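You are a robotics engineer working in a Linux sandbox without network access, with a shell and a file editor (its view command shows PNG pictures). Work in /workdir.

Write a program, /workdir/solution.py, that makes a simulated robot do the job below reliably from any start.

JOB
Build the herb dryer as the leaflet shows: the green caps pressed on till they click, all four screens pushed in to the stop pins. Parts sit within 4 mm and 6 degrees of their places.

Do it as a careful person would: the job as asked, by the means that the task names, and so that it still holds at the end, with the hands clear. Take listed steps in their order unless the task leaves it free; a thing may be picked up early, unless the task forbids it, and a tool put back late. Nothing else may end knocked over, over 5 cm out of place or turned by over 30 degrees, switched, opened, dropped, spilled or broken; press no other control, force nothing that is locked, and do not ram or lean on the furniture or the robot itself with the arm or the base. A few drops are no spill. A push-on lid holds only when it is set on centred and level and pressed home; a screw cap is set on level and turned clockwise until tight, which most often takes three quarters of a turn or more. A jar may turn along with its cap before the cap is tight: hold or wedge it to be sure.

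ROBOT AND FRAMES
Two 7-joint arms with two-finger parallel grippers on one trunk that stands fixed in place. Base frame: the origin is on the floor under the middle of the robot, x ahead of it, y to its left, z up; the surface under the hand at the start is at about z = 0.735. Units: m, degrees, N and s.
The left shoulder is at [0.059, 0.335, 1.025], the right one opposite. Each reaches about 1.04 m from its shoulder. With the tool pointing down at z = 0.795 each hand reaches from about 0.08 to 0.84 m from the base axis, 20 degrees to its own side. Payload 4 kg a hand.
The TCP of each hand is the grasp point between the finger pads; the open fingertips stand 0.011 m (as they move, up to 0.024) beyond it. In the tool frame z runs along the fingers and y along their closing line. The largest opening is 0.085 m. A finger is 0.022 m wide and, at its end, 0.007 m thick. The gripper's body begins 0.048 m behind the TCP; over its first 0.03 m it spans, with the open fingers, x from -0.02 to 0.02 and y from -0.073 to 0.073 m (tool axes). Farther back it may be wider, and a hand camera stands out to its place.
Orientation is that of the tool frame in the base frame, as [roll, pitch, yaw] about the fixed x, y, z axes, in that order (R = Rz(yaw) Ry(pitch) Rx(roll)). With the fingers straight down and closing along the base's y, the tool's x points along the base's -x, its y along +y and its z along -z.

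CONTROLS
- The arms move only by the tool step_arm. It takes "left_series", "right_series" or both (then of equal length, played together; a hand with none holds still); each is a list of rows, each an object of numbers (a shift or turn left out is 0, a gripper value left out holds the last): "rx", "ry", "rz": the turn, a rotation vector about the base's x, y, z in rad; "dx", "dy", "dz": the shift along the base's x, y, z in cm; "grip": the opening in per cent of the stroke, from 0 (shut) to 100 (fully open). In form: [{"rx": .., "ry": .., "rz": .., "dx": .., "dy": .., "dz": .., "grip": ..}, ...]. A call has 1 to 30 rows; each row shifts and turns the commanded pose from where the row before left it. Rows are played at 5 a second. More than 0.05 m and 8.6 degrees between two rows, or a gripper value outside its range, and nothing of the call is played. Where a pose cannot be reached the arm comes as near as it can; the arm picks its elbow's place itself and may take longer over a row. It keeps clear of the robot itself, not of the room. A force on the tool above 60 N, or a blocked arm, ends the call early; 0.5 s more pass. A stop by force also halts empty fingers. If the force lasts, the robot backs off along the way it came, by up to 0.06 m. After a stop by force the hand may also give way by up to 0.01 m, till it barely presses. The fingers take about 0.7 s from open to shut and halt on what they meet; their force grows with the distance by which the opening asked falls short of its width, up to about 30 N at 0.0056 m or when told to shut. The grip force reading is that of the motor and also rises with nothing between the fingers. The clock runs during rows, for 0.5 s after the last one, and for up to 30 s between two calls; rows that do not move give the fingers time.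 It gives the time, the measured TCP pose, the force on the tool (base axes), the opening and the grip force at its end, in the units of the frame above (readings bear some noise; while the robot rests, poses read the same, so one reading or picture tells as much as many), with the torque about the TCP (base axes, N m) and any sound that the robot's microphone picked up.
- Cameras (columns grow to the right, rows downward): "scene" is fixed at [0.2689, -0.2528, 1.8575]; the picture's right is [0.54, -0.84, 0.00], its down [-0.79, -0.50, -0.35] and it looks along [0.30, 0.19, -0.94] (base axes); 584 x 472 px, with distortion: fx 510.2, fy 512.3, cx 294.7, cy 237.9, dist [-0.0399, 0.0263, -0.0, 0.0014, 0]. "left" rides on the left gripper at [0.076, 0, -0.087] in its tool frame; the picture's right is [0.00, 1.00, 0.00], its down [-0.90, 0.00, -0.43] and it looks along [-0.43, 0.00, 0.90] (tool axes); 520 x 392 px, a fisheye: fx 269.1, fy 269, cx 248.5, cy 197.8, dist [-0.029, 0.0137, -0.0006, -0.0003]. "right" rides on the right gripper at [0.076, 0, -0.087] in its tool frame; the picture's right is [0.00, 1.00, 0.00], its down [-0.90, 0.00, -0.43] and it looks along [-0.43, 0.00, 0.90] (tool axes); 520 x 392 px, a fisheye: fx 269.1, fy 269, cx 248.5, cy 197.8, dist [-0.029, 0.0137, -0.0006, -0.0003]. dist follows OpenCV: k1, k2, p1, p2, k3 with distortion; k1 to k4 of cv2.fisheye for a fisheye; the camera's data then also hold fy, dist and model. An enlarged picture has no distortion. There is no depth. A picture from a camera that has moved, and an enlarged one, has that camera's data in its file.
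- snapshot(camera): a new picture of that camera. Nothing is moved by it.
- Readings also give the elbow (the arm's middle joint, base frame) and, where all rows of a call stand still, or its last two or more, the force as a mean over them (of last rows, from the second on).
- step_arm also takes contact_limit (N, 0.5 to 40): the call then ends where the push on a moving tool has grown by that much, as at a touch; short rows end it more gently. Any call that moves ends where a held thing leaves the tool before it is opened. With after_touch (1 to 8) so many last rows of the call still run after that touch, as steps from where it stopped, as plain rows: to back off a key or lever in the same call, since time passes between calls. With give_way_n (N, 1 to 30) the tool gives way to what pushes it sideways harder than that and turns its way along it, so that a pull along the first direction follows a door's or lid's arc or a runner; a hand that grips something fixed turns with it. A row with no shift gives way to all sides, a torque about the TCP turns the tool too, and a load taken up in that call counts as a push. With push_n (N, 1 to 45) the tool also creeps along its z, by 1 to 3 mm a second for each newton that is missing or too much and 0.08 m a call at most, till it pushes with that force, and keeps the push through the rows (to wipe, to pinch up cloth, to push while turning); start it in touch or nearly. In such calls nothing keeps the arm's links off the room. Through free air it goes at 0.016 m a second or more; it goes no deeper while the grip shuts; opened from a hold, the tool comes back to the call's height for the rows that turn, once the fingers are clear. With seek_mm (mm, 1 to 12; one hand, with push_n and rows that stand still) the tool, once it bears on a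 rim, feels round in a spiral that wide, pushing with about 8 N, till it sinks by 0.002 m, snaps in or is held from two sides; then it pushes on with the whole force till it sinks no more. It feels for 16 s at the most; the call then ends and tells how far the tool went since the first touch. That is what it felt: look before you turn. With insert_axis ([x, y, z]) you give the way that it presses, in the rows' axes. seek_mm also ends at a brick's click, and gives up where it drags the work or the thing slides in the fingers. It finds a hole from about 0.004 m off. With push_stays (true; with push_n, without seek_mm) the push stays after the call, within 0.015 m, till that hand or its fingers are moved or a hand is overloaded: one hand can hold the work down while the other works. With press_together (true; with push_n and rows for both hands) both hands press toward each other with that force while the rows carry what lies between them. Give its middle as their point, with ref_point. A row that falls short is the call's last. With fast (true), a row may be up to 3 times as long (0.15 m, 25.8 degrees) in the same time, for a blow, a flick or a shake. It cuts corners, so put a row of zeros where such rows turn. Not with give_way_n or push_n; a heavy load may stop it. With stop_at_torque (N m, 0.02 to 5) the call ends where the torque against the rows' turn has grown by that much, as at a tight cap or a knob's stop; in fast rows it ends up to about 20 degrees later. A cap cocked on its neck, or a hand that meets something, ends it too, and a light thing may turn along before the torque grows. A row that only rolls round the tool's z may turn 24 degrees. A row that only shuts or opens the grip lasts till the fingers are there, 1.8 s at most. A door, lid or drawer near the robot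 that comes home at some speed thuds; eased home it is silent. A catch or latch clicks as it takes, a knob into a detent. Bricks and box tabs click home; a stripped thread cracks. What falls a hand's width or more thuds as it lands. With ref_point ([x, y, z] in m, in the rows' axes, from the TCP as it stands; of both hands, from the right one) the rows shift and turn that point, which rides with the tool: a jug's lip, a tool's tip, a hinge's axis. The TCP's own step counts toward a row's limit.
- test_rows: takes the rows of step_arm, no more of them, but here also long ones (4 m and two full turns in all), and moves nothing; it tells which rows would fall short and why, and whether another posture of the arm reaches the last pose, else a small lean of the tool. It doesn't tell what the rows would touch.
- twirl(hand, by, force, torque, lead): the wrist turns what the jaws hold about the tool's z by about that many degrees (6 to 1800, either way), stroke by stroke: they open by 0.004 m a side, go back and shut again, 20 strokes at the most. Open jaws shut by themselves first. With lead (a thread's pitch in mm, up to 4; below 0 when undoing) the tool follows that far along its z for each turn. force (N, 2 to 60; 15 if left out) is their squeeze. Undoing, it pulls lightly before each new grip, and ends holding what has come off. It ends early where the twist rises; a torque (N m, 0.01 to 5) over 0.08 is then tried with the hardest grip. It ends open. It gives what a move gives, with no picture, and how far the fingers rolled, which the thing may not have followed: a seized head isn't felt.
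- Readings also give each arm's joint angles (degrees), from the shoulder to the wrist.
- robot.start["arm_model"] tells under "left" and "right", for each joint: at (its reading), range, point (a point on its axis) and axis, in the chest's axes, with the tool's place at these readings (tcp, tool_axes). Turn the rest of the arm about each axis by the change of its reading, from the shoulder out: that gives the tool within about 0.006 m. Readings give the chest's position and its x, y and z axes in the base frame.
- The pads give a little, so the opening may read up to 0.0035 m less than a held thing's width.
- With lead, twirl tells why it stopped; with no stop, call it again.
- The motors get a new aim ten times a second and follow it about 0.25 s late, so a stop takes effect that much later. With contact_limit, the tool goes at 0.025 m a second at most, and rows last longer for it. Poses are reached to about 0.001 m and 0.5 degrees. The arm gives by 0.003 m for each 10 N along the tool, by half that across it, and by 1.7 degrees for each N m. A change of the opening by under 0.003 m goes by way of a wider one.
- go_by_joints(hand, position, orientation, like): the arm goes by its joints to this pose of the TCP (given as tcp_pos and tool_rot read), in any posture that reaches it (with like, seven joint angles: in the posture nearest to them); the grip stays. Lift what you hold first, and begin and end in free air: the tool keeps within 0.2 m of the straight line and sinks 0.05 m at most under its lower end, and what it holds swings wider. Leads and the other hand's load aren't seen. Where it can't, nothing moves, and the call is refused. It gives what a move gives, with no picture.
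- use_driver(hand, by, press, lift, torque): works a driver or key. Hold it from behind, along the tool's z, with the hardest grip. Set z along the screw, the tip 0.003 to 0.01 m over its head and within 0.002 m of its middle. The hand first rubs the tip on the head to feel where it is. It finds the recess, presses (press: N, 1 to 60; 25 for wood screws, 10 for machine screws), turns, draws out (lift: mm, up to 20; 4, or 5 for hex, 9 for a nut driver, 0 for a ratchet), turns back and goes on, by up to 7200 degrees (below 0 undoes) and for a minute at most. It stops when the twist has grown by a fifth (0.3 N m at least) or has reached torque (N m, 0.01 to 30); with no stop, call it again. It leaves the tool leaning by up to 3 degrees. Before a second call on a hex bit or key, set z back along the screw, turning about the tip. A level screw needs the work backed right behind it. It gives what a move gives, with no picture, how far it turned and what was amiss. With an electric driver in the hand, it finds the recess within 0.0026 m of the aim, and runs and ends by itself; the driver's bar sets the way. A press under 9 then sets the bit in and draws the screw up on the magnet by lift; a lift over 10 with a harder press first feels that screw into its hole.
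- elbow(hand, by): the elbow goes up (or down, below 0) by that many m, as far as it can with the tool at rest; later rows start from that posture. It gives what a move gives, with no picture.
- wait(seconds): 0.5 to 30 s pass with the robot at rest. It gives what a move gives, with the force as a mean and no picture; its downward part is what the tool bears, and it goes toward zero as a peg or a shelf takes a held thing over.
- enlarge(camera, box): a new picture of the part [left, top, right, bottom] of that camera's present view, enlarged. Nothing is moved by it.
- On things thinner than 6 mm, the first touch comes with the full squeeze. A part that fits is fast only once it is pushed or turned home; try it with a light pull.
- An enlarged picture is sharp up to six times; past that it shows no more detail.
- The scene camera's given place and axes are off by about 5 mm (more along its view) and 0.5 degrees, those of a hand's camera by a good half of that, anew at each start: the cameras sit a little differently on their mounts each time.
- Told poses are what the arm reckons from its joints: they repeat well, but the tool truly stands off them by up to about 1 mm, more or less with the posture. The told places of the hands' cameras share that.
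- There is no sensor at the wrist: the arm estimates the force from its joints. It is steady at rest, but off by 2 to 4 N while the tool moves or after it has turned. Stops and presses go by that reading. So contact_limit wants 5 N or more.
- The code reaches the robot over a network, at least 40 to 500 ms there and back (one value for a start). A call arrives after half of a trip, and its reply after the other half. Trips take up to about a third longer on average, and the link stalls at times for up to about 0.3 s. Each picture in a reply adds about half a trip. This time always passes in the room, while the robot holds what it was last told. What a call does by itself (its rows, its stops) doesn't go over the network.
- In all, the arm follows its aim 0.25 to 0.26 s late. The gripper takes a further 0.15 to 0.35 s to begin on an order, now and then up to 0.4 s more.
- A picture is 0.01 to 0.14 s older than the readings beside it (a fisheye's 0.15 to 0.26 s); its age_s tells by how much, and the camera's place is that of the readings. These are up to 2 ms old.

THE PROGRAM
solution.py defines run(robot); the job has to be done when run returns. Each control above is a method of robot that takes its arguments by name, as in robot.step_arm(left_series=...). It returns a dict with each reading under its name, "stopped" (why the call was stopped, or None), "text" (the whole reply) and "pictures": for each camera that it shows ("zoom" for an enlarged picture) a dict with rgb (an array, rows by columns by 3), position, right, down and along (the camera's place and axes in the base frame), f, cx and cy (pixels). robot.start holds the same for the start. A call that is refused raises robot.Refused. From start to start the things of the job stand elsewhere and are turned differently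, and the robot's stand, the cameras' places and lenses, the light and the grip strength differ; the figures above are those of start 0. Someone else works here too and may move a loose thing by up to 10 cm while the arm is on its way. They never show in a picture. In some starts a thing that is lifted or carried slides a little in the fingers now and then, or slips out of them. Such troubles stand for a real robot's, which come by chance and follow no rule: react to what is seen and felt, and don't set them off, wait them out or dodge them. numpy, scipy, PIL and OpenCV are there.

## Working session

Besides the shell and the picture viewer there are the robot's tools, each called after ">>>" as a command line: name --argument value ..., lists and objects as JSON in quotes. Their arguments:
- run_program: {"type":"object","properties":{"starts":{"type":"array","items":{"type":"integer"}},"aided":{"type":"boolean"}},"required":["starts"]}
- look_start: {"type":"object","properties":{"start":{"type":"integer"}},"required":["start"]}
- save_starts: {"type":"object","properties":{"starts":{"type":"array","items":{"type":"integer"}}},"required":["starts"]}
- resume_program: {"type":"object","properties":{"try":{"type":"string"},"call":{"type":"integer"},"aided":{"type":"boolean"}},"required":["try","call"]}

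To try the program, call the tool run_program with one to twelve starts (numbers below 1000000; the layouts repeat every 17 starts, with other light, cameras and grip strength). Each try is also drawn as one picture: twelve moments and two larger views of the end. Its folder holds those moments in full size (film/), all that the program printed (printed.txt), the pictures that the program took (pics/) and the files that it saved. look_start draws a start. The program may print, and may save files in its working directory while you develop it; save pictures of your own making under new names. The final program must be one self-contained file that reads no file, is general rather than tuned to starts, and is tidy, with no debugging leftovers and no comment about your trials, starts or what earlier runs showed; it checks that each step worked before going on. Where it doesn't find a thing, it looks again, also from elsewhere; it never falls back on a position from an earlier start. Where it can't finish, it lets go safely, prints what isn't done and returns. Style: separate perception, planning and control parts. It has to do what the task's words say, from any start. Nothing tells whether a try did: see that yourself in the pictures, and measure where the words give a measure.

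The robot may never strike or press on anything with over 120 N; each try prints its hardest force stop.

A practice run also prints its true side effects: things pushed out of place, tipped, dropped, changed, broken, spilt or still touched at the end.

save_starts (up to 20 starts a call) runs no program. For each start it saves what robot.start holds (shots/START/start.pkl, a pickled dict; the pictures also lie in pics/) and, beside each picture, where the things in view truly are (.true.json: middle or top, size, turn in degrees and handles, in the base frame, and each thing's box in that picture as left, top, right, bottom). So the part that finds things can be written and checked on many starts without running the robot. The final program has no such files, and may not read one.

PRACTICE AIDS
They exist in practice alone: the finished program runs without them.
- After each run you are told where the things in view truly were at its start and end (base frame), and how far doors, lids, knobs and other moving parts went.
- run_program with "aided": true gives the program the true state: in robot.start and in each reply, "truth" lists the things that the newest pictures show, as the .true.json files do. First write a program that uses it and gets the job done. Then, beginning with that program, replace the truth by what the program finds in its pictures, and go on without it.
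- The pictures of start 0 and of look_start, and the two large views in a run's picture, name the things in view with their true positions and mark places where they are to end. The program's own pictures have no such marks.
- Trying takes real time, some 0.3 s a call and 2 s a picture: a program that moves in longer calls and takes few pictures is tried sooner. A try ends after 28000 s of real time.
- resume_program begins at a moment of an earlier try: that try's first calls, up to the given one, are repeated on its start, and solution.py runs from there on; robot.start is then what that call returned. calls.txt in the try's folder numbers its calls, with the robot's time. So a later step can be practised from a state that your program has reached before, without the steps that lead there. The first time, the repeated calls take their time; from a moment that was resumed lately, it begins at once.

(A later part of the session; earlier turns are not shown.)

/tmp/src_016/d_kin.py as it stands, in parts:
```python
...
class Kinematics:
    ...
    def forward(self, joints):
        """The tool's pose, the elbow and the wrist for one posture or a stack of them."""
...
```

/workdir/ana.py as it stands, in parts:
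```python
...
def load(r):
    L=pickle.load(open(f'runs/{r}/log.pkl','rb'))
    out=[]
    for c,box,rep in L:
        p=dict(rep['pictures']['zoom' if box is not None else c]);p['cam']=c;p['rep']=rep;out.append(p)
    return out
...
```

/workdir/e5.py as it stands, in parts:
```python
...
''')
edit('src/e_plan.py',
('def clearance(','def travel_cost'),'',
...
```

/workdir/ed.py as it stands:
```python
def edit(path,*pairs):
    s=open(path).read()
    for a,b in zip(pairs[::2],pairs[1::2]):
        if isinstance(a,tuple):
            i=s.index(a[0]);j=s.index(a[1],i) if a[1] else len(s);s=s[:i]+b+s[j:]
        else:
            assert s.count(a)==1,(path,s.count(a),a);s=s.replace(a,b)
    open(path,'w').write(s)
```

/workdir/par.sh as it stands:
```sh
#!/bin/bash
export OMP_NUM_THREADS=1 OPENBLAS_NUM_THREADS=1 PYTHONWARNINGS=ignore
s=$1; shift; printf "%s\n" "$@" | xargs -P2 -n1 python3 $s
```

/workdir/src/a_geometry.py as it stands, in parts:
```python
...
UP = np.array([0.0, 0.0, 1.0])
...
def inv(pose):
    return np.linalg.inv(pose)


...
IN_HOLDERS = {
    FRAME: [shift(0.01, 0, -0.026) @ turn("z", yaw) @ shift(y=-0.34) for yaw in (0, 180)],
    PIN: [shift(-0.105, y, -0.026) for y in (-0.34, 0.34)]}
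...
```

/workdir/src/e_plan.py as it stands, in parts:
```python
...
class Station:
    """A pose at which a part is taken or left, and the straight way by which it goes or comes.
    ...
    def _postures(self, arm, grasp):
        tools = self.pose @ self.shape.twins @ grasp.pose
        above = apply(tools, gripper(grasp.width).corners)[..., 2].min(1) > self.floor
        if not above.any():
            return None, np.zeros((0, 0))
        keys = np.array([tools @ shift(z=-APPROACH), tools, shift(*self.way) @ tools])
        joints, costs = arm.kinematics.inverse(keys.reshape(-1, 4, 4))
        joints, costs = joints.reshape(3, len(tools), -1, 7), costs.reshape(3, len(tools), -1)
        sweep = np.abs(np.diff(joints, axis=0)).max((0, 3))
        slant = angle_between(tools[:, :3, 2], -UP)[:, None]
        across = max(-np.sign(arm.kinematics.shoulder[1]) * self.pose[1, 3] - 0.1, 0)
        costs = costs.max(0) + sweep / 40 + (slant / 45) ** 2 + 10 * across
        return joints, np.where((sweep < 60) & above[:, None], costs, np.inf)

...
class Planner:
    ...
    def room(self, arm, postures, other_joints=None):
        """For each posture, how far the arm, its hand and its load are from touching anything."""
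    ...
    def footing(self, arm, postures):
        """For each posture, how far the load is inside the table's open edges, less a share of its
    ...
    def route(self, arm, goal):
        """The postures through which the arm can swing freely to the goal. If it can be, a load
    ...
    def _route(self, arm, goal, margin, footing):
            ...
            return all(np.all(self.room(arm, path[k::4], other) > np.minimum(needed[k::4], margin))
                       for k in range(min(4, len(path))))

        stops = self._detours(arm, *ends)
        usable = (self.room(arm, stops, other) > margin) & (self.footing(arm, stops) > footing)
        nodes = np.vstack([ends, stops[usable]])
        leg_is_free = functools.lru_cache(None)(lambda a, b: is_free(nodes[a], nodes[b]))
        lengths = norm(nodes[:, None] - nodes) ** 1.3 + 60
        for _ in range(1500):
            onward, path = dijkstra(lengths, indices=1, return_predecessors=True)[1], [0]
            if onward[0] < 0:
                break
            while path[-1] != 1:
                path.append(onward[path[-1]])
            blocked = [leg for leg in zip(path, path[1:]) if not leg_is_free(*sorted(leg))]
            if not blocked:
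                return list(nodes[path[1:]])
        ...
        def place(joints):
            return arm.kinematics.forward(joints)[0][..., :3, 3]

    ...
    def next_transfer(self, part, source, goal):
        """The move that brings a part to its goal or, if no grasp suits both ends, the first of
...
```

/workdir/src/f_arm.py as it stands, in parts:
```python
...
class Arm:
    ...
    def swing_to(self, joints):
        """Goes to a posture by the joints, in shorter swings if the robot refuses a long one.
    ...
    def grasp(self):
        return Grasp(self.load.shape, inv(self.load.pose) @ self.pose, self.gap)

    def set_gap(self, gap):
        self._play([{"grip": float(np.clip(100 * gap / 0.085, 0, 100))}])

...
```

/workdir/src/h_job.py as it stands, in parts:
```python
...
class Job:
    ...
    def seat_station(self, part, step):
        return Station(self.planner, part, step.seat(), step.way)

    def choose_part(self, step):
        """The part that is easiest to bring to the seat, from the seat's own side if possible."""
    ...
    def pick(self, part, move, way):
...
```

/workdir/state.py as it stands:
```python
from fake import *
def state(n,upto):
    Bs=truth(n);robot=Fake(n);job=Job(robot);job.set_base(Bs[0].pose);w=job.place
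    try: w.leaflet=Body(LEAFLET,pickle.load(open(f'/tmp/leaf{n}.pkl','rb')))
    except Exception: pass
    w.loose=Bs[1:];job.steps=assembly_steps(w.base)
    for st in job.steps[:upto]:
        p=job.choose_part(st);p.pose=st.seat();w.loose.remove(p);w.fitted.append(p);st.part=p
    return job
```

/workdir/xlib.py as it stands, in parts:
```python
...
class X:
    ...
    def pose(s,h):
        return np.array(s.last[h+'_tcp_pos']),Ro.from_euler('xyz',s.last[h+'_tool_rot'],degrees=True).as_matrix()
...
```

```bash
cd /workdir && python3 - <<'EOF'
from ed import edit
edit('src/e_plan.py',
('''        for _ in range(1500):''','''        return None

    @staticmethod'''),
'''        for _ in range(600):
            onward, path = dijkstra(lengths, indices=1, return_predecessors=True)[1], [0]
            if onward[0] < 0:
                break
            while path[-1] != 1:
                path.append(onward[path[-1]])
            legs = [sorted(leg) for leg in zip(path, path[1:])]
            if all(leg_is_free(*leg) for leg in legs):
                return list(nodes[path[1:]])
            for a, b in legs:
                if not leg_is_free(a, b):
                    lengths[a, b] = lengths[b, a] = np.inf
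                    lengths[[node for node in (a, b) if node > 1]] += 30
''')
EOF
cat > t27.py <<'EOF'
"""benchmark of loaded routes"""
from state import *
import cProfile,pstats
rng=np.random.default_rng(int(sys.argv[1]));o=[];tot=0
for n,k in [(8,6),(3,10),(3,11),(3,13),(0,4),(8,13),(2,12),(9,7),(16,8),(5,10),(12,5),(10,12)][int(sys.argv[1])::2]:
    job=state(n,k);st=job.steps[k];P=job.planner
    for a in job.arms: a.swing_to(P.parking[a])
    part=job.choose_part(st);f=f'/tmp/mv{n}_{k}.pkl'
    try: h,q0,q1,gp,w=pickle.load(open(f,'rb'))
    except Exception:
        m=P.next_transfer(part,Station(P,part,part.pose,UP*(0.07 if part.shape in IN_HOLDERS else 0.045)),job.seat_station(part,st))
        h,q0,q1,gp,w=job.arms.index(m.arm),m.pick.away,m.place.away,m.grasp.pose,m.grasp.width;pickle.dump((h,q0,q1,gp,w),open(f,'wb'))
    arm=job.arms[h];arm.set_gap(w);arm.swing_to(q0);part.pose=arm.pose@inv(gp);arm.load=part
    if (n,k)==(8,6): q1=np.array([27.0, 35.0, -18.0, 110.0, 16.0, 38.0, 95.0]);arm=job.arms[1];job.arms[h].load=None;arm.set_gap(w);arm.swing_to(np.array([-22.0, 52.0, -0.0, 73.0, 5.0, 70.0, 105.0]));part.pose=arm.pose@inv(gp);arm.load=part
    t=time.time();pr=cProfile.Profile();pr.enable() if len(sys.argv)>2 else 0
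    try: r=P.route(arm,q1)
    except Setback: r=None
    pr.disable();dt=time.time()-t
    if len(sys.argv)>2 and dt>10: pstats.Stats(pr).sort_stats('cumtime').print_stats(18);break
    if r:
        path=np.vstack([np.linspace(a,b,20) for a,b in zip([arm.joints]+r,r)]);ft=P.footing(arm,path)*100
        print(n,st.name,len(r),f'foot {ft[0]:.0f} {ft.min():.0f} {ft[-1]:.0f} z{arm.kinematics.forward(path)[0][:,2,3].max():.2f} {dt:.0f}s room',(P.room(arm,path,[arm.other.joints])[::10]*1000).round(),flush=True)
    else: print(n,st.name,'NONE',round(dt))
EOF
./par.sh t27.py 0 1; PYTHONWARNINGS=ignore python3 t27.py 1 p | cut -c1-150
```

```text
8 right cap of the front rail 3 foot 15 7 9 z1.05 13s room [31. 46. 50. 32. 46. 33.]
3 screen 1 3 foot 25 4 9 z0.89 48s room [36. 45. 43. 32. 22. 23.]
3 screen 4 2 foot 9 6 7 z0.90 13s room [36. 22. 26. 17.]
3 screen 2 3 foot 25 4 8 z1.13 49s room [36. 50. 50. 50. 25. 16.]
8 screen 4 3 foot 9 5 6 z0.91 2s room [36. 38. 31. 30. 46. 28.]
0 right cap of the rear rail 2 foot 2 2 23 z1.02 2s room [43. 44. 50. 50.]
9 left cap of the front rail 2 foot 7 7 13 z1.04 2s room [29. 44. 50. 50.]
2 screen 3 3 foot 28 2 8 z1.16 61s room [24. 39. 50. 50. 50. 20.]
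5 screen 1 2 foot 25 3 9 z0.89 65s room [36. 42. 50. 30.]
16 right stop pin 2 foot 9 9 21 z1.24 4s room [24. 50. 50. 50.]
12 left cap of the rear rail 2 foot 1 1 23 z1.00 1s room [37. 50. 50. 39.]
10 screen 3 2 foot 9 6 8 z0.88 9s room [36. 20. 26. 20.]
         9649497 function calls (9647421 primitive calls) in 56.386 seconds

   Ordered by: cumulative time
   List reduced from 263 to 18 due to restriction <18>

   ncalls  tottime  percall  cumtime  percall filename:lineno(function)
        1    0.000    0.000   56.386   56.386 /workdir/src/e_plan.py:230(route)
        3    0.273    0.091   56.386   18.795 /workdir/src/e_plan.py:240(_route)
     2136    0.067    0.000   53.176    0.025 /workdir/src/e_plan.py:211(room)
     1242    0.008    0.000   49.186    0.040 /workdir/src/e_plan.py:260(<lambda>)
     1242    0.103    0.000   49.178    0.040 /workdir/src/e_plan.py:245(is_free)
 2095/985    0.006    0.000   49.049    0.050 {built-in method builtins.all}
     6408    0.520    0.000   48.914    0.008 /workdir/src/a_geometry.py:266(clearance)
     3372    0.032    0.000   47.713    0.014 /workdir/src/e_plan.py:254(<genexpr>)
    36371    6.732    0.000   45.102    0.001 /workdir/src/a_geometry.py:218(distance)
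     2425    0.008    0.000   44.611    0.018 /workdir/src/e_plan.py:269(<genexpr>)
    26685    6.389    0.000   25.114    0.001 /workdir/src/a_geometry.py:166(distance)
   981298   20.133    0.000   20.133    0.000 {method 'reduce' of 'numpy.ufunc' objects}
     2136    0.141    0.000    9.321    0.004 /workdir/src/e_plan.py:197(arm_room)
   175452    0.162    0.000    9.227    0.000 {method 'max' of 'numpy.ndarray' objects}
   147799    6.792    0.000    7.267    0.000 /workdir/src/a_geometry.py:54(apply)
   147212    0.273    0.000    6.287    0.000 /workdir/src/a_geometry.py:30(norm)
```

```bash
cd /workdir; ls; wc -l src/*; cat build.sh; cat par.sh
```

```text
D.npy
__pycache__
ana.py
build.sh
dev.py
devlog.py
e1.py
e2.py
e3.py
e4.py
e5.py
ed.py
fake.py
lg.py
mont.py
par.sh
pics
rep.py
runs
shots
sm.sh
solution.py
src
start0
state.py
t1.py
t10.py
t11.py
t12.py
t13.py
t14.py
t15.py
t16.py
t17.py
t18.py
t19.py
t2.py
t20.py
t21.py
t22.py
t23.py
t24.py
t25.py
t26.py
t27.py
t3.py
t4.py
t5.py
t6.py
t7.py
t8.py
t9.py
tt.py
x_press.py
x_room.py
xlib.py
   397 src/a_geometry.py
   233 src/b_fit.py
   334 src/c_find.py
    91 src/d_kin.py
   399 src/e_plan.py
   168 src/f_arm.py
   230 src/g_steps.py
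   531 src/h_job.py
  2383 total
#!/bin/bash
cd /workdir
if [ "$1" = final ]; then cat src/*.py > solution.py; else
(cat src/*.py; echo; echo "DEV_MAX=${1:-99}"; echo "DEV_WRAPS=[n for n in 'pick lay_down insert confirm free_hands check_assembly press_home'.split() if hasattr(Job,n)]"; cat devlog.py $2) > solution.py; fi
python3 -m py_compile solution.py && wc -l solution.py
#!/bin/bash
export OMP_NUM_THREADS=1 OPENBLAS_NUM_THREADS=1 PYTHONWARNINGS=ignore
s=$1; shift; printf "%s\n" "$@" | xargs -P2 -n1 python3 $s
```

```bash
cd /workdir; cat src/a_geometry.py src/b_fit.py
```

```text
"""Builds the herb dryer: side frames, top rails, caps, stop pins, then the four screens.

The file has five parts: geometry (poses and the shapes of the kit), perception (finding and
measuring parts in the hand cameras), planning (grasps, postures, free paths), control (moving
one arm) and the job itself. Poses are 4 x 4 matrices in the robot's base frame, lengths are in
metres and angles in degrees; only the tables of shapes are in millimetres.
"""
import functools
import itertools
import re
from collections import namedtuple

import cv2
import numpy as np
from scipy.optimize import least_squares
from scipy.sparse.csgraph import dijkstra
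from scipy.spatial.transform import Rotation

# ======================================================================================
# Geometry
# ======================================================================================

MM = 0.001
UP = np.array([0.0, 0.0, 1.0])
LEVEL = np.eye(4)
HANDS = ("left", "right")
TABLE_HEIGHT = 0.735


def norm(v):
    return np.linalg.norm(v, axis=-1)


def unit(v):
    return v / np.maximum(norm(v), 1e-12)[..., None]


def shift(x=0.0, y=0.0, z=0.0):
    pose = np.eye(4)
    pose[:3, 3] = x, y, z
    return pose


def turn(axes, degrees):
    pose = np.eye(4)
    pose[:3, :3] = Rotation.from_euler(axes, degrees, degrees=True).as_matrix()
    return pose


def inv(pose):
    return np.linalg.inv(pose)


def apply(pose, points):
    """Maps points by one pose, or a list of points by each pose of a stack."""
    offset = pose[:3, 3] if pose.ndim == 2 else pose[..., None, :3, 3]
    return np.asarray(points, float) @ np.swapaxes(pose[..., :3, :3], -1, -2) + offset


def from_twist(twist):
    """The pose for a shift and a rotation vector (rad), given as six numbers."""
    pose = shift(*twist[:3])
    pose[:3, :3] = Rotation.from_rotvec(twist[3:]).as_matrix()
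    return pose


def to_twist(pose):
    return np.r_[pose[:3, 3], Rotation.from_matrix(pose[:3, :3]).as_rotvec()]


def step_between(start, end):
    """The shift and the rotation vector, in base axes, that lead from one pose to another."""
    spin = Rotation.from_matrix(end[:3, :3] @ start[:3, :3].T).as_rotvec()
    return np.r_[end[:3, 3] - start[:3, 3], spin]


def stepped(pose, step):
    """The pose after such a step."""
    result = from_twist(step) @ pose
    result[:3, 3] = pose[:3, 3] + step[:3]
    return result


def angle_between(a, b):
    return np.degrees(np.arccos(np.clip(np.sum(unit(a) * unit(b), axis=-1), -1, 1)))


def heading(v):
    return np.degrees(np.arctan2(v[1], v[0]))


def roll_pitch_yaw(pose):
    yaw = heading(pose[:, 0])
    rest = turn("z", -yaw) @ pose
    return np.array([heading((rest[1, 1], -rest[1, 2])), heading((rest[0, 0], -rest[2, 0])), yaw])


def along(point, axis):
    """A pose at the point whose z runs along the axis."""
    tilt = angle_between(axis, UP)
    return shift(*point) @ turn("ZYZ", [heading(axis), tilt, -heading(axis)])


def ring(x, y, z, radius, count=48):
    a = np.linspace(0, 2 * np.pi, count + 1)
    return np.c_[x + radius * np.cos(a), y + radius * np.sin(a), np.full(count + 1, float(z))]


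def rectangle(x0, x1, y0, y1, z):
    return [(x0, y0, z), (x1, y0, z), (x1, y1, z), (x0, y1, z), (x0, y0, z)]


def lathe(x, y, profile):
    """The vertices of a turned piece with the given (radius, height) profile."""
    return np.vstack([ring(x, y, z, radius) for radius, z in profile])


def fillet(radius, z, size):
    """The profile of a rounded rim: an upper one for a size above 0, else a lower one."""
    return [(radius - abs(size) * (1 - np.cos(a)), z - size * (1 - np.sin(a)))
            for a in np.linspace(0, np.pi / 2, 6)]


class Shape:
    """A rigid form.

    Its volume is made of boxes (x0, x1, y0, y1, z0, z1) and upright rods (x, y, z0, z1, radius).
    It is recognised by sharp edges, by the outlines of round pieces and by the colours at points
    inside it. It can lie in the attitudes of `rests` and is the same after each of `twins`."""

    def __init__(self, name, boxes=(), rods=(), edges=(), rounds=(), colours=None, rests=(LEVEL,),
                 twins=(LEVEL,)):
        self.name, self.rests, self.twins = name, rests, np.asarray(twins)
        self.boxes = np.array(boxes, float).reshape(-1, 3, 2) * MM
        self.rods = np.array(rods, float).reshape(-1, 5) * MM
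        segments = [pair for line in edges for pair in zip(line[:-1], line[1:])]
        self.segments = np.array(segments, float).reshape(-1, 2, 3) * MM
        self.rounds = [np.array(vertices, float) * MM for vertices in rounds]
        self.colours = {name: np.array(at, float) * MM for name, at in (colours or {}).items()}
        bounds = np.array([*self.boxes, *[[(x - r, x + r), (y - r, y + r), (z0, z1)]
                                          for x, y, z0, z1, r in self.rods]])
        self.corners = np.array([corner for box in bounds for corner in itertools.product(*box)])
        self.low, self.high = self.corners.min(0), self.corners.max(0)
        self.middle, self.radius = (self.low + self.high) / 2, norm(self.high - self.low) / 2

    def surface(self):
        """Points on the volume's skin, closer together on small pieces."""
        def span(a, b):
            return np.linspace(a, b, int(np.ceil((b - a) / (10 * MM) + 0.5)) + 1)

        points = []
        for box in self.boxes:
            grid = np.stack(np.meshgrid(*[span(*ends) for ends in box]), -1).reshape(-1, 3)
            points.append(grid[np.isclose(grid[..., None], box).any((1, 2))])
        for x, y, z0, z1, radius in self.rods:
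            count = max(12, int(2 * np.pi * radius / (10 * MM)))
            points += [ring(x, y, z, radius, count)[1:] for z in span(z0, z1)]
        return np.vstack(points)

    def lying(self, rest):
        """The pose in which it lies on the plane z = 0, with its middle over the origin."""
        x, y, _ = apply(rest, self.middle)
        return shift(-x, -y, -apply(rest, self.surface)[:, 2].min()) @ rest

    def distance(self, points):
        """The signed distance of each point from the volume."""
        gaps = [np.abs(points - box.mean(1)) - np.ptp(box, axis=1) / 2 for box in self.boxes]
        gaps += [np.c_[norm(points[:, :2] - (x, y)) - radius,
                       np.abs(points[:, 2] - (z0 + z1) / 2) - (z1 - z0) / 2]
                 for x, y, z0, z1, radius in self.rods]
        return np.min([norm(np.maximum(g, 0)) + np.minimum(g.max(1), 0) for g in gaps], axis=0)

    def hides(self, points, eye, own=False, skin=0.25 * MM):
        """Tells for each point whether its line of sight to the eye runs through the volume.
        The shape's own points are not hidden by the piece that they lie in."""
        ray = eye - points + 1e-12
        crossings = []
        for box in self.boxes:
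            t = (box + (skin, -skin) - points[..., None]) / ray[..., None]
            crossings.append((t.min(2).max(1), t.max(2).min(1)))
        for x, y, z0, z1, radius in self.rods:
            t = (np.array([z0 + skin, z1 - skin]) - points[:, 2:]) / ray[:, 2:]
            offset, speed = points[:, :2] - (x, y), norm(ray[:, :2])
            nearest = -np.sum(offset * ray[:, :2], axis=1) / speed ** 2
            miss = norm(offset + nearest[:, None] * ray[:, :2])
            half = np.sqrt(np.maximum((radius - skin) ** 2 - miss ** 2, 0)) / speed
            crossings.append((np.maximum(t.min(1), nearest - half),
                              np.minimum(t.max(1), nearest + half)))
        return np.any([((enter if own else leave) > 0) & (enter < leave) & (leave < 1)
                       for enter, leave in crossings], axis=0)

    def outline(self, eye):
        """The line segments that can show as edges from the eye."""
        segments = [self.segments]
        for vertices in self.rounds:
            local = apply(inv(along(eye, vertices.mean(0) - eye)), vertices)
            flat = (1000 * local[:, :2] / local[:, 2:]).astype(np.float32)
            corners = vertices[cv2.convexHull(flat, returnPoints=False)[:, 0]]
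            segments.append(np.stack([corners, np.roll(corners, -1, axis=0)], axis=1))
        return np.vstack(segments)


class Body:
    """A shape at a pose."""

    def __init__(self, shape, pose):
        self.shape, self.pose = shape, pose

    @property
    def middle(self):
        return apply(self.pose, self.shape.middle)

    @property
    def surface(self):
        return apply(self.pose, self.shape.surface)

    def distance(self, points, horizon):
        """The signed distance of each point from the body, up to the horizon."""
        local = apply(inv(self.pose), points)
        near = np.all((local > self.shape.low - horizon) & (local < self.shape.high + horizon), -1)
        distances = np.full(near.shape, float(horizon))
        if near.any():
            distances[near] = np.minimum(self.shape.distance(local[near]), horizon)
        return distances

    def nearest_twin(self, pose):
        """Of all poses that look like the given one, that which is nearest to the body's own."""
        if self.shape.twins is ROUND:
            relative = inv(self.pose) @ pose
            return self.pose @ along(relative[:3, 3], relative[:3, 2])
        return max(pose @ self.shape.twins, key=lambda twin: np.trace(inv(self.pose) @ twin))

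    def is_near(self, pose, mm, degrees):
        twin = self.nearest_twin(pose)
        return (norm(apply(twin, self.shape.middle) - self.middle) < mm * MM
                and norm(step_between(self.pose, twin)[3:]) < np.radians(degrees))

    def hides(self, points, eye, own=False):
        return self.shape.hides(apply(inv(self.pose), points), apply(inv(self.pose), eye), own)

    def edge_points(self, eye, spacing, within=None, most=1200):
        """Evenly spaced points on the edges that face the eye, and the edges' directions.
        `within` tells which points are wanted at all."""
        ends = apply(self.pose, self.shape.outline(apply(inv(self.pose), eye)))
        runs = ends[:, 1] - ends[:, 0]
        spans = np.r_[0, np.cumsum(norm(np.cross(runs, unit(ends.mean(1) - eye))) + 1e-9)]
        place = np.interp(np.arange(0.3 * MM, spans[-1], spacing), spans, np.arange(len(spans)))
        index = place.astype(int)
        points = ends[index, 0] + (place - index)[:, None] * runs[index]
        chosen = np.flatnonzero(within(points)) if within else np.arange(len(points))
        chosen = chosen[::len(chosen) // most + 1]
        chosen = chosen[~self.hides(points[chosen], eye, own=True)]
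        return points[chosen], unit(runs[index[chosen]])


def bodies_near(bodies, points, horizon):
    """Those of the bodies that come within the horizon of the points' bounding box."""
    coordinates = np.ascontiguousarray(points.reshape(-1, 3).T)
    low, high = coordinates.min(1) - horizon, coordinates.max(1) + horizon
    corners = [apply(body.pose, body.shape.corners) for body in bodies]
    return [body for body, at in zip(bodies, corners)
            if np.all(at.min(0) < high) and np.all(at.max(0) > low)]


def clearance(bodies, points, horizon):
    """The distance of each point from the nearest of the bodies, up to the horizon."""
    distances = np.full(points.shape[:-1], float(horizon))
    for body in bodies_near(bodies, points, horizon):
        distances = np.minimum(distances, body.distance(points, horizon))
    return distances


ROUND = np.array([turn("z", angle) for angle in range(0, 360, 15)])


# The base's frame lies in the middle of its top face, with x from the label to the pin holes.
BASE = Shape(
    "base", boxes=[(-78, 78, -110, 110, -26, 0)],
    edges=[rectangle(-78, 78, -110, 110, 0), rectangle(-61, 61, 76, 86, 0),
           rectangle(-61, 61, -86, -76, 0), ring(48, 35, 0, 5), ring(48, -35, 0, 5)],
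    colours={"brown": list(itertools.product((-70, 0, 70), (-100, -50, 0, 50, 100), (-1,)))})
SLOT_DEPTH = 18 * MM
DRYER = Shape("whole dryer", boxes=[(-80, 78, -110, 110, 0, 180)])

# The work board, its holders, the table and the walls with their shelves are in the base's frame.
BOARD = Shape("work board", boxes=[(-210, 90, -400, 400, -35, -26)])
HOLDERS = Shape("holders", boxes=[(-41, 61, y - 5, y + 5, -26, -7) for y in (-350, -330, 330, 350)]
                + [(-119, -91, y - 14, y + 14, -26, 19) for y in (-340, 340)])
TABLE = Shape("table", boxes=[(-250, 550, -570, 630, -200, -35)])
WALLS = Shape("walls", boxes=[(-900, 550, 615, 900, -200, 1200), (540, 800, -900, 900, -200, 1200),
                              (205, 550, -900, 900, 700, 1200), (330, 550, -900, 900, 590, 700)])
TRUNK = Shape("trunk", boxes=[(-150, 150, -450, 450, 600, 750)],
              rods=[(-50, 0, 700, 2000, 50), (59, -335, 700, 1080, 55), (59, 335, 700, 1080, 55)])
LINK = Shape("link", rods=[(0, 0, -50, 370, 60)])

# The leaflet stands on the middle of its lower edge and leans back.
LEAFLET = Shape(
    "leaflet", boxes=[(0, 30, -210, 210, 0, 300)], rests=[turn("y", 30)],
    edges=[[(0, -210, 150), (0, -210, 0), (0, 210, 0), (0, 210, 150)]],
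    colours={"white": [(0, y, z) for y in range(-200, 201, 50) for z in (8, 20)]})

# A side frame stands on its origin, with the runners toward its +y.
RUNNER_TOPS = (27.5, 59.5, 91.5, 123.5)
FRAME = Shape(
    "side frame",
    boxes=[(-60, 60, -4.5, 4.5, 0, 29), (-60, 60, -4.5, 4.5, 143, 164.7),
           (-60, -38.2, -4.5, 4.5, 0, 164.7), (38.2, 60, -4.5, 4.5, 0, 164.7)]
    + [(-x, x, 4, 13.5, z - 6, z - drop) for z in RUNNER_TOPS for x, drop in ((60, 3), (52, 0))],
    rods=[(x, 0, 164, 186, 4) for x in (-48.2, 48.2)],
    edges=[[(-x, y, z0), (-x, y, z1), (x, y, z1), (x, y, z0), (-x, y, z0)]
           for y in (-4.45, 4.45) for x, z0, z1 in ((60, 0, 164.7), (38.2, 29, 143))]
    + [[(x, -4.5, z), (x, 4.5, z)] for x in (-60, 60) for z in (0, 164.7)]
    + [rectangle(-60, 60, 4.5, 13.5, z - 6) for z in RUNNER_TOPS]
    + [[(-60, 13.5, z - 6), (-60, 13.5, z - 3), (-52, 13.5, z), (52, 13.5, z), (60, 13.5, z - 3),
        (60, 13.5, z - 6)] for z in RUNNER_TOPS]
    + [[(-60, 13.5, z - 3), (-60, 4.5, z - 3), (-52, 4.5, z), (52, 4.5, z), (60, 4.5, z - 3),
        (60, 13.5, z - 3)] for z in RUNNER_TOPS]
    + [ring(x, 0, 187, 2.5) for x in (-48.2, 48.2)],
    rounds=[lathe(x, 0, [(4, 164.8), (4, 184.7), (2.5, 187)]) for x in (-48.2, 48.2)],
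    colours={"yellow": [(x, 0, z) for x in (-49, 49) for z in (12, 40, 72, 104, 150)],
             "brown": [(0, 9, z - 3) for z in RUNNER_TOPS[1:]]},
    rests=[turn("x", 90), turn("x", -90)])

# A rail's origin is its middle; it runs along y.
RAIL = Shape(
    "top rail", boxes=[(-10, 10, -98, 98, -6, 6)],
    edges=[rectangle(-10, 10, -98, 98, z) for z in (-6, 6)]
    + [[(x, y, -6), (x, y, 6)] for x in (-10, 10) for y in (-98, 98)]
    + [ring(0, y, z, 5.1) for y in (-81, -35, 35, 81) for z in (-6, 6)],
    colours={"brown": [(0, y, 0) for y in (-92, -65, -50, -15, 15, 50, 65, 92)]},
    rests=[LEVEL, turn("y", 90)], twins=[LEVEL] + [turn(axis, 180) for axis in "xyz"])

# A cap's origin is its middle; its mouth faces -z.
CAP = Shape(
    "green cap", rods=[(0, 0, -9, 9, 9.5)], edges=[ring(0, 0, -9, 4.8)],
    rounds=[lathe(0, 0, fillet(9.5, -9, -0.5) + fillet(9.5, 9, 2))],
    colours={"green": ring(0, 0, 0, 5.5, 6)[1:]},
    rests=[LEVEL, turn("y", 90), turn("y", 180)], twins=ROUND)

# A pin's origin is its tip.
PIN = Shape(
    "stop pin", rods=[(0, 0, 0, 176, 3.5), (0, 0, 175, 191, 9)],
    rounds=[lathe(0, 0, [(2, 0), (3.5, 3), (3.5, 175)]),
            lathe(0, 0, [(9, 175)] + fillet(9, 191, 2))],
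    colours={"red": ring(0, 0, 183, 4, 4)[1:]}, rests=[turn("y", 88.2)], twins=ROUND)

# A screen's origin is the middle of its underside; the handle points along -x.
SCREEN_RIM = [(-50, -72), (-42, -75), (42, -75), (50, -72), (50, 72), (42, 75), (-42, 75),
              (-50, 72), (-50, -72)]
SCREEN = Shape(
    "screen",
    boxes=[(-50, -41, -72, 72, 0, 16), (41, 50, -72, 72, 0, 16), (-43, 43, -75, -66, 0, 16),
           (-43, 43, 66, 75, 0, 16), (-43, 43, -68, 68, 0, 2), (-74, -49, -8.5, 8.5, 0, 16)],
    edges=[[(x, y, z) for x, y in SCREEN_RIM] for z in (0, 16)]
    + [rectangle(-41, 41, -66, 66, 16)],
    rounds=[np.vstack([lathe(x, y, fillet(1.5, 0, -1.5) + fillet(1.5, 16, 1.5))[::3]
                       for x in (-72.5, -51.5) for y in (-7, 7)])],
    colours={"yellow": [(x, y, 8) for x in (-45.5, 45.5) for y in (-55, -25, 25, 55)]
             + [(x, y, 8) for x in (-25, 25) for y in (-70.5, 70.5)], "brown": [(-62, 0, 8)]},
    rests=[LEVEL, turn("x", 180), turn("y", 90)])

KIT = {FRAME: 2, PIN: 2, SCREEN: 4, RAIL: 2, CAP: 4}
IN_HOLDERS = {
    FRAME: [shift(0.01, 0, -0.026) @ turn("z", yaw) @ shift(y=-0.34) for yaw in (0, 180)],
    PIN: [shift(-0.105, y, -0.026) for y in (-0.34, 0.34)]}

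# In the tool frame: the hand camera, the line of sight that passes well clear of the fingers, and
# a frame at the TCP whose z leads away from the camera.
CAMERA = shift(0.076, 0, -0.0865) @ turn("YZ", [-25.5, 90])
SIGHT = CAMERA @ turn("x", 13)
FROM_CAMERA = along((0, 0, 0), -CAMERA[:3, 3])


def fingertip(gap):
    """How far the fingertips stand beyond the TCP at this opening."""
    return np.sqrt(0.05715 ** 2 - (gap / 2 - 0.005) ** 2) - 0.033


@functools.lru_cache(maxsize=None)
def gripper_shape(gap_mm):
    """The hand with its cameras and the wrist, in the tool frame."""
    half, tip = gap_mm / 2, fingertip(gap_mm * MM) / MM
    finger = [(11, half, half + 7, tip - 38, tip), (11, half + 6, half + 14, tip - 38, tip - 6),
              (18, half, half + 31, tip - 52, tip - 32),
              (19, min(half, 14), max(half + 32, 56), -50, tip - 50)]
    return Shape(
        "gripper",
        boxes=[(-x, x, *sorted((side * y0, side * y1)), z0, z1)
               for side in (-1, 1) for x, y0, y1, z0, z1 in finger]
        + [(-20, 20, -73, 73, -95, -48), (60, 98, -15, 15, -116, -76), (35, 62, -8, 8, -125, -100),
           (35, 80, -48, 48, -162, -128), (-57, -32, -15, 15, -120, -77)],
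        rods=[(0, 0, -270, -88, 38)])


def gripper(gap):
    return gripper_shape(int(round(np.clip(gap / MM, 0, 85))))


# ======================================================================================
# Perception
# ======================================================================================

Fit = namedtuple("Fit", "pose support consensus covariance")

# Ranges of redness and of yellowness, counted from the colour of the work board.
COLOURS = {"brown": ((0.08, 0.33), (-0.35, 0.6)), "yellow": ((-0.2, 0.05), (0.06, 2)),
           "green": ((-9, -0.3), (-0.12, 2)), "red": ((0.5, 9), (-2, 2)),
           "white": ((-0.07, 0.06), (-0.4, -0.12))}


def sample(image, pixels):
    pixels = pixels.astype(np.float32)
    return cv2.remap(image, pixels[..., 0], pixels[..., 1], cv2.INTER_CUBIC)


def tint(rgb):
    """Redness and yellowness; neither changes much with shade."""
    red, green, blue = np.moveaxis(np.log(np.maximum(rgb, 0) + 4.0), -1, 0)
    return np.stack([red - green - 0.45 * (green - blue), green - blue], axis=-1)


def wood_tint(rgb):
    """The tint of the pale wood, which is the commonest yellowish thing in a wide picture."""
    tints = tint(cv2.blur(np.asarray(rgb, np.float32), (3, 3)))[np.mean(rgb, axis=-1) > 50]
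    return np.median(tints[tints[:, 1] > np.percentile(tints[:, 1], 97) - 0.25], axis=0)


def has_colour(tints, name):
    low, high = np.transpose(COLOURS[name])
    return np.all((tints > low) & (tints < high), axis=-1)


def contrast(rgb, blur):
    """Relative slopes of brightness and of two colour differences, along columns and rows."""
    mix = np.array([[1, 1, 1], [3, -3, 0], [1.5, 1.5, -3]], np.float32) / 3
    image = cv2.GaussianBlur(rgb @ mix.T, (0, 0), blur)
    level = np.maximum(cv2.GaussianBlur(image[..., 0], (0, 0), 4 * blur + 4), 0)[..., None] + 15
    gain = 2.5 * np.hypot(blur, 1) / 8 / level
    return [(cv2.Sobel(image, -1, *order) * gain).astype(np.float32) for order in ((1, 0), (0, 1))]


def edge_response(slopes, across):
    """How clearly (0 to 1) the slopes show an edge that lies across the given direction."""
    u, v = across[..., :1], across[..., 1:]
    strength = np.maximum(norm(u * slopes[0] + v * slopes[1])
                          - norm(v * slopes[0] - u * slopes[1]), 0)
    return strength / (strength + 0.15)


class View:
    """A picture with the camera's pose, the gripper that stands in it and the board's tint."""

    def __init__(self, picture, pose, hand, board_tint):
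        self.rgb = np.asarray(picture["rgb"], np.float32)
        self.focal, self.centre = picture["f"], np.array([picture["cx"], picture["cy"]])
        self.fisheye = picture["dist"] if picture.get("model") == "fisheye" else None
        self.size = np.array(self.rgb.shape[1::-1])
        self.pose, self.hand, self.board_tint = pose, hand, board_tint
        self._slopes = {}

    @property
    def eye(self):
        return self.pose[:3, 3]

    def project(self, points):
        local = apply(inv(self.pose), points)
        if self.fisheye is None:
            return self.focal * local[..., :2] / np.maximum(local[..., 2:], 1e-3) + self.centre
        angle = np.arctan2(norm(local[..., :2]), local[..., 2])
        radius = angle * np.polyval([*self.fisheye[::-1], 1], np.minimum(angle, 1.3) ** 2)
        return self.focal * radius[..., None] * unit(local[..., :2]) + self.centre

    def contains(self, points):
        pixels = self.project(points)
        return np.all((pixels > 3) & (pixels < self.size - 4), axis=-1)

    def sees(self, points, bodies):
        """Tells which points are in the picture and hidden by neither the bodies nor the hand."""
        seen = self.contains(points)
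        for body in bodies_near([self.hand, *bodies], np.vstack([points, self.eye]), 0):
            seen[seen] = ~body.hides(points[seen], self.eye)
        return seen

    def slopes(self, blur):
        if blur not in self._slopes:
            self._slopes[blur] = contrast(self.rgb, blur)
        return self._slopes[blur]

    def colours(self, points):
        """The mean colour of a few pixels around each point."""
        patch = self.project(points)[:, None] + ring(0, 0, 0, 1.2, 6)[1:, :2]
        return sample(self.rgb, patch).mean(1)


class EdgeProbes:
    """Short scans across the edges that a body should show, `reach` to either side.

    points: where each scan crosses its edge; normals: the direction in space that it measures;
    pixel: what one pixel spans there; response: the edge strength (0 to 1) along the scan;
    counts: how many scans each view has."""

    STEPS = 24

    def __init__(self, body, views, others, reach):
        scans = [self._scan(body, view, others, reach) for view in views]
        self.points, self.normals, self.pixel, self.step, self.response = (
            np.concatenate(column) for column in zip(*scans))
        self.counts = [len(scan[0]) for scan in scans]

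    def _scan(self, body, view, others, reach):
        spacing = max(0.5 * MM, 0.8 * norm(body.middle - view.eye) / view.focal)
        points, tangents = body.edge_points(view.eye, min(spacing, MM), view.contains)
        seen = view.sees(points, others)
        points, tangents = points[seen], tangents[seen]
        if not len(points):
            return points, points, np.zeros(0), np.zeros(0), np.zeros((0, 2 * self.STEPS + 1))
        normals = unit(np.cross(tangents, points - view.eye))
        pixels = view.project(points)
        across = unit(view.project(points + 1e-4 * tangents) - pixels)[:, ::-1] * (1, -1)
        scale = np.sum((view.project(points + 1e-4 * normals) - pixels) * across, axis=1) / 1e-4
        pixel = 1 / np.abs(scale)
        step = np.maximum(reach, 3 * pixel) / self.STEPS
        offsets = np.outer(step * scale, np.arange(-self.STEPS, self.STEPS + 1))
        scan = pixels[:, None] + offsets[..., None] * across[:, None]
        blur = 0.9 * 2 ** np.clip(np.round(np.log2(np.median(step / pixel))), 0, 3)
        slopes = [sample(image, scan) for image in view.slopes(blur)]
        return points, normals, pixel, step, edge_response(slopes, across[:, None])

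    def jacobian(self, frame):
        """How far each edge moves along its normal for a twist of the body about the frame."""
        normals = self.normals @ frame[:3, :3]
        return np.c_[normals, np.cross(apply(inv(frame), self.points), normals)]

    def best_twist(self, frame, spread):
        """Searches the twists within the spread for the one that lays most edges on edges."""
        rng = np.random.default_rng(0)
        moves = (self.jacobian(frame) / self.step[:, None]).astype(np.float32)
        rows = np.arange(len(moves))
        best = np.zeros((1, 6))
        for width, blur in ((1.0, 3.0), (0.4, 2.0), (0.2, 1.2), (0.1, 0.8), (0.04, 0.8)):
            response = cv2.GaussianBlur(self.response, (15, 1), blur)
            response[:, 0] = response[:, -1] = response.mean(1)
            twists = best[rng.integers(len(best), size=1500)]
            twists = np.vstack([best, twists + rng.normal(size=twists.shape) * spread * width])
            columns = (twists.astype(np.float32) @ moves.T + self.STEPS + 0.5).astype(np.int32)
            score = response[rows, np.clip(columns, 0, 2 * self.STEPS)].mean(1)
            score -= 0.001 * np.sum((twists / spread) ** 2, axis=1)
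            best = twists[np.argsort(-score)[:25]]
        return best[0]

    def nearest_edges(self):
        """The offset and the strength of the clearest edge near the middle of each scan."""
        before, here, after = self.response[:, :-2], self.response[:, 1:-1], self.response[:, 2:]
        columns = np.arange(1 - self.STEPS, self.STEPS)
        peaks = np.where((here > before) & (here >= after), here, 0)
        best = np.argmax(peaks / (1 + (2.5 * columns / self.STEPS) ** 2), axis=1)
        at = np.arange(len(best)), best
        between = (after[at] - before[at]) / np.maximum(2 * here[at] - before[at] - after[at], 1e-6)
        return (columns[best] + np.clip(between / 2, -1, 1)) * self.step, peaks[at]


def leeway(mm, degrees):
    """The spread of a twist: shifts along and turns about a frame's three axes."""
    return np.r_[np.ones(3) * mm * MM, np.ones(3) * np.radians(degrees)]


def fit_body(body, views, others, spread, frame=None):
    """Moves a body, by about the spread at most, till its edges lie on those in the views.

    The spread is taken about the frame (the body's own if left out); the other bodies may hide
    edges. An outline may seem to swell a little, so its size says little about its distance. The
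    result's support is the share of the expected edges that were found; in its consensus, each
    view counts alike."""
    frame = body.pose if frame is None else frame
    others = [other for other in others if other.shape not in (BOARD, TABLE)]
    twist, unseen = np.zeros(6), Fit(body.pose, 0.0, 0.0, np.diag(spread ** 2))

    def moved():
        return Body(body.shape, frame @ from_twist(twist) @ inv(frame) @ body.pose)

    def probe(reach):
        return EdgeProbes(moved(), views, others, reach)

    probes = probe(MM)
    if len(probes.points) < 20:
        return unseen
    reach = np.clip(2.5 * np.percentile(norm(probes.jacobian(frame) * spread), 80), 2 * MM, 0.04)
    search = spread
    while reach > 1.9 * MM and len((probes := probe(reach)).points) >= 20:
        twist = to_twist(from_twist(probes.best_twist(frame, search)) @ from_twist(twist))
        reach, search = reach / 3, search / 3
    for reach in (2 * MM, 1.2 * MM, 0.8 * MM, 0.8 * MM):
        probes = probe(reach)
        if len(probes.points) < 20:
            return unseen
        offsets, strength = probes.nearest_edges()
        swell = np.sum(probes.normals * unit(probes.points - moved().middle), axis=1)
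        jacobian, change = np.c_[probes.jacobian(frame), swell], np.zeros(7)
        prior = np.r_[spread, 0.25 * MM] ** -2
        noise = np.hypot(0.4 * probes.pixel, 0.12 * MM)
        for slack in (3.0, 2.0, 1.5, 1.5):
            misfit = (offsets - jacobian @ change) / (slack * noise)
            weights = strength ** 2 / (1 + misfit ** 2) / noise ** 2 * 0.2
            normal = jacobian.T @ (weights[:, None] * jacobian) + np.diag(prior)
            change = inv(normal) @ (jacobian.T @ (weights * offsets) - np.r_[twist, 0] * prior)
        twist = to_twist(from_twist(change[:6]) @ from_twist(twist))
    found = (strength > 0.3) & (np.abs(offsets - jacobian @ change) < 2.5 * noise)
    weights = np.repeat(1 / np.maximum(probes.counts, 40), probes.counts)
    return Fit(moved().pose, found.mean(), np.average(found, weights=weights), inv(normal[:6, :6]))


def fit_warily(body, views, others, narrow, wide, frame):
    """Fits within the narrow spread, or within the wide one where that does clearly better.
    Gives the fit and whether it took the wide spread."""
    fit = fit_body(body, views, others, narrow, frame)
    other = fit_body(body, views, others, wide, frame) if fit.support < 0.92 else fit
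    return (other, True) if other.support > fit.support + 0.08 else (fit, False)


def fit_from_aside(body, point, views, side_views, others):
    """For a body that fits the views: finds in the side views how far off its point is."""
    ray = along(point, views[0].eye - point)
    guess = fit_body(body, side_views, others, leeway((0.4, 0.4, 3), 1.5), ray)
    return fit_body(Body(body.shape, guess.pose), views + side_views, others, leeway(0.5, 0.7), ray)


def is_exact(shape, fit):
    """Whether a fit from close by can be trusted. A cap looks much the same however it lies."""
    return fit.support > (0.7 if shape is CAP else 0.5)
```

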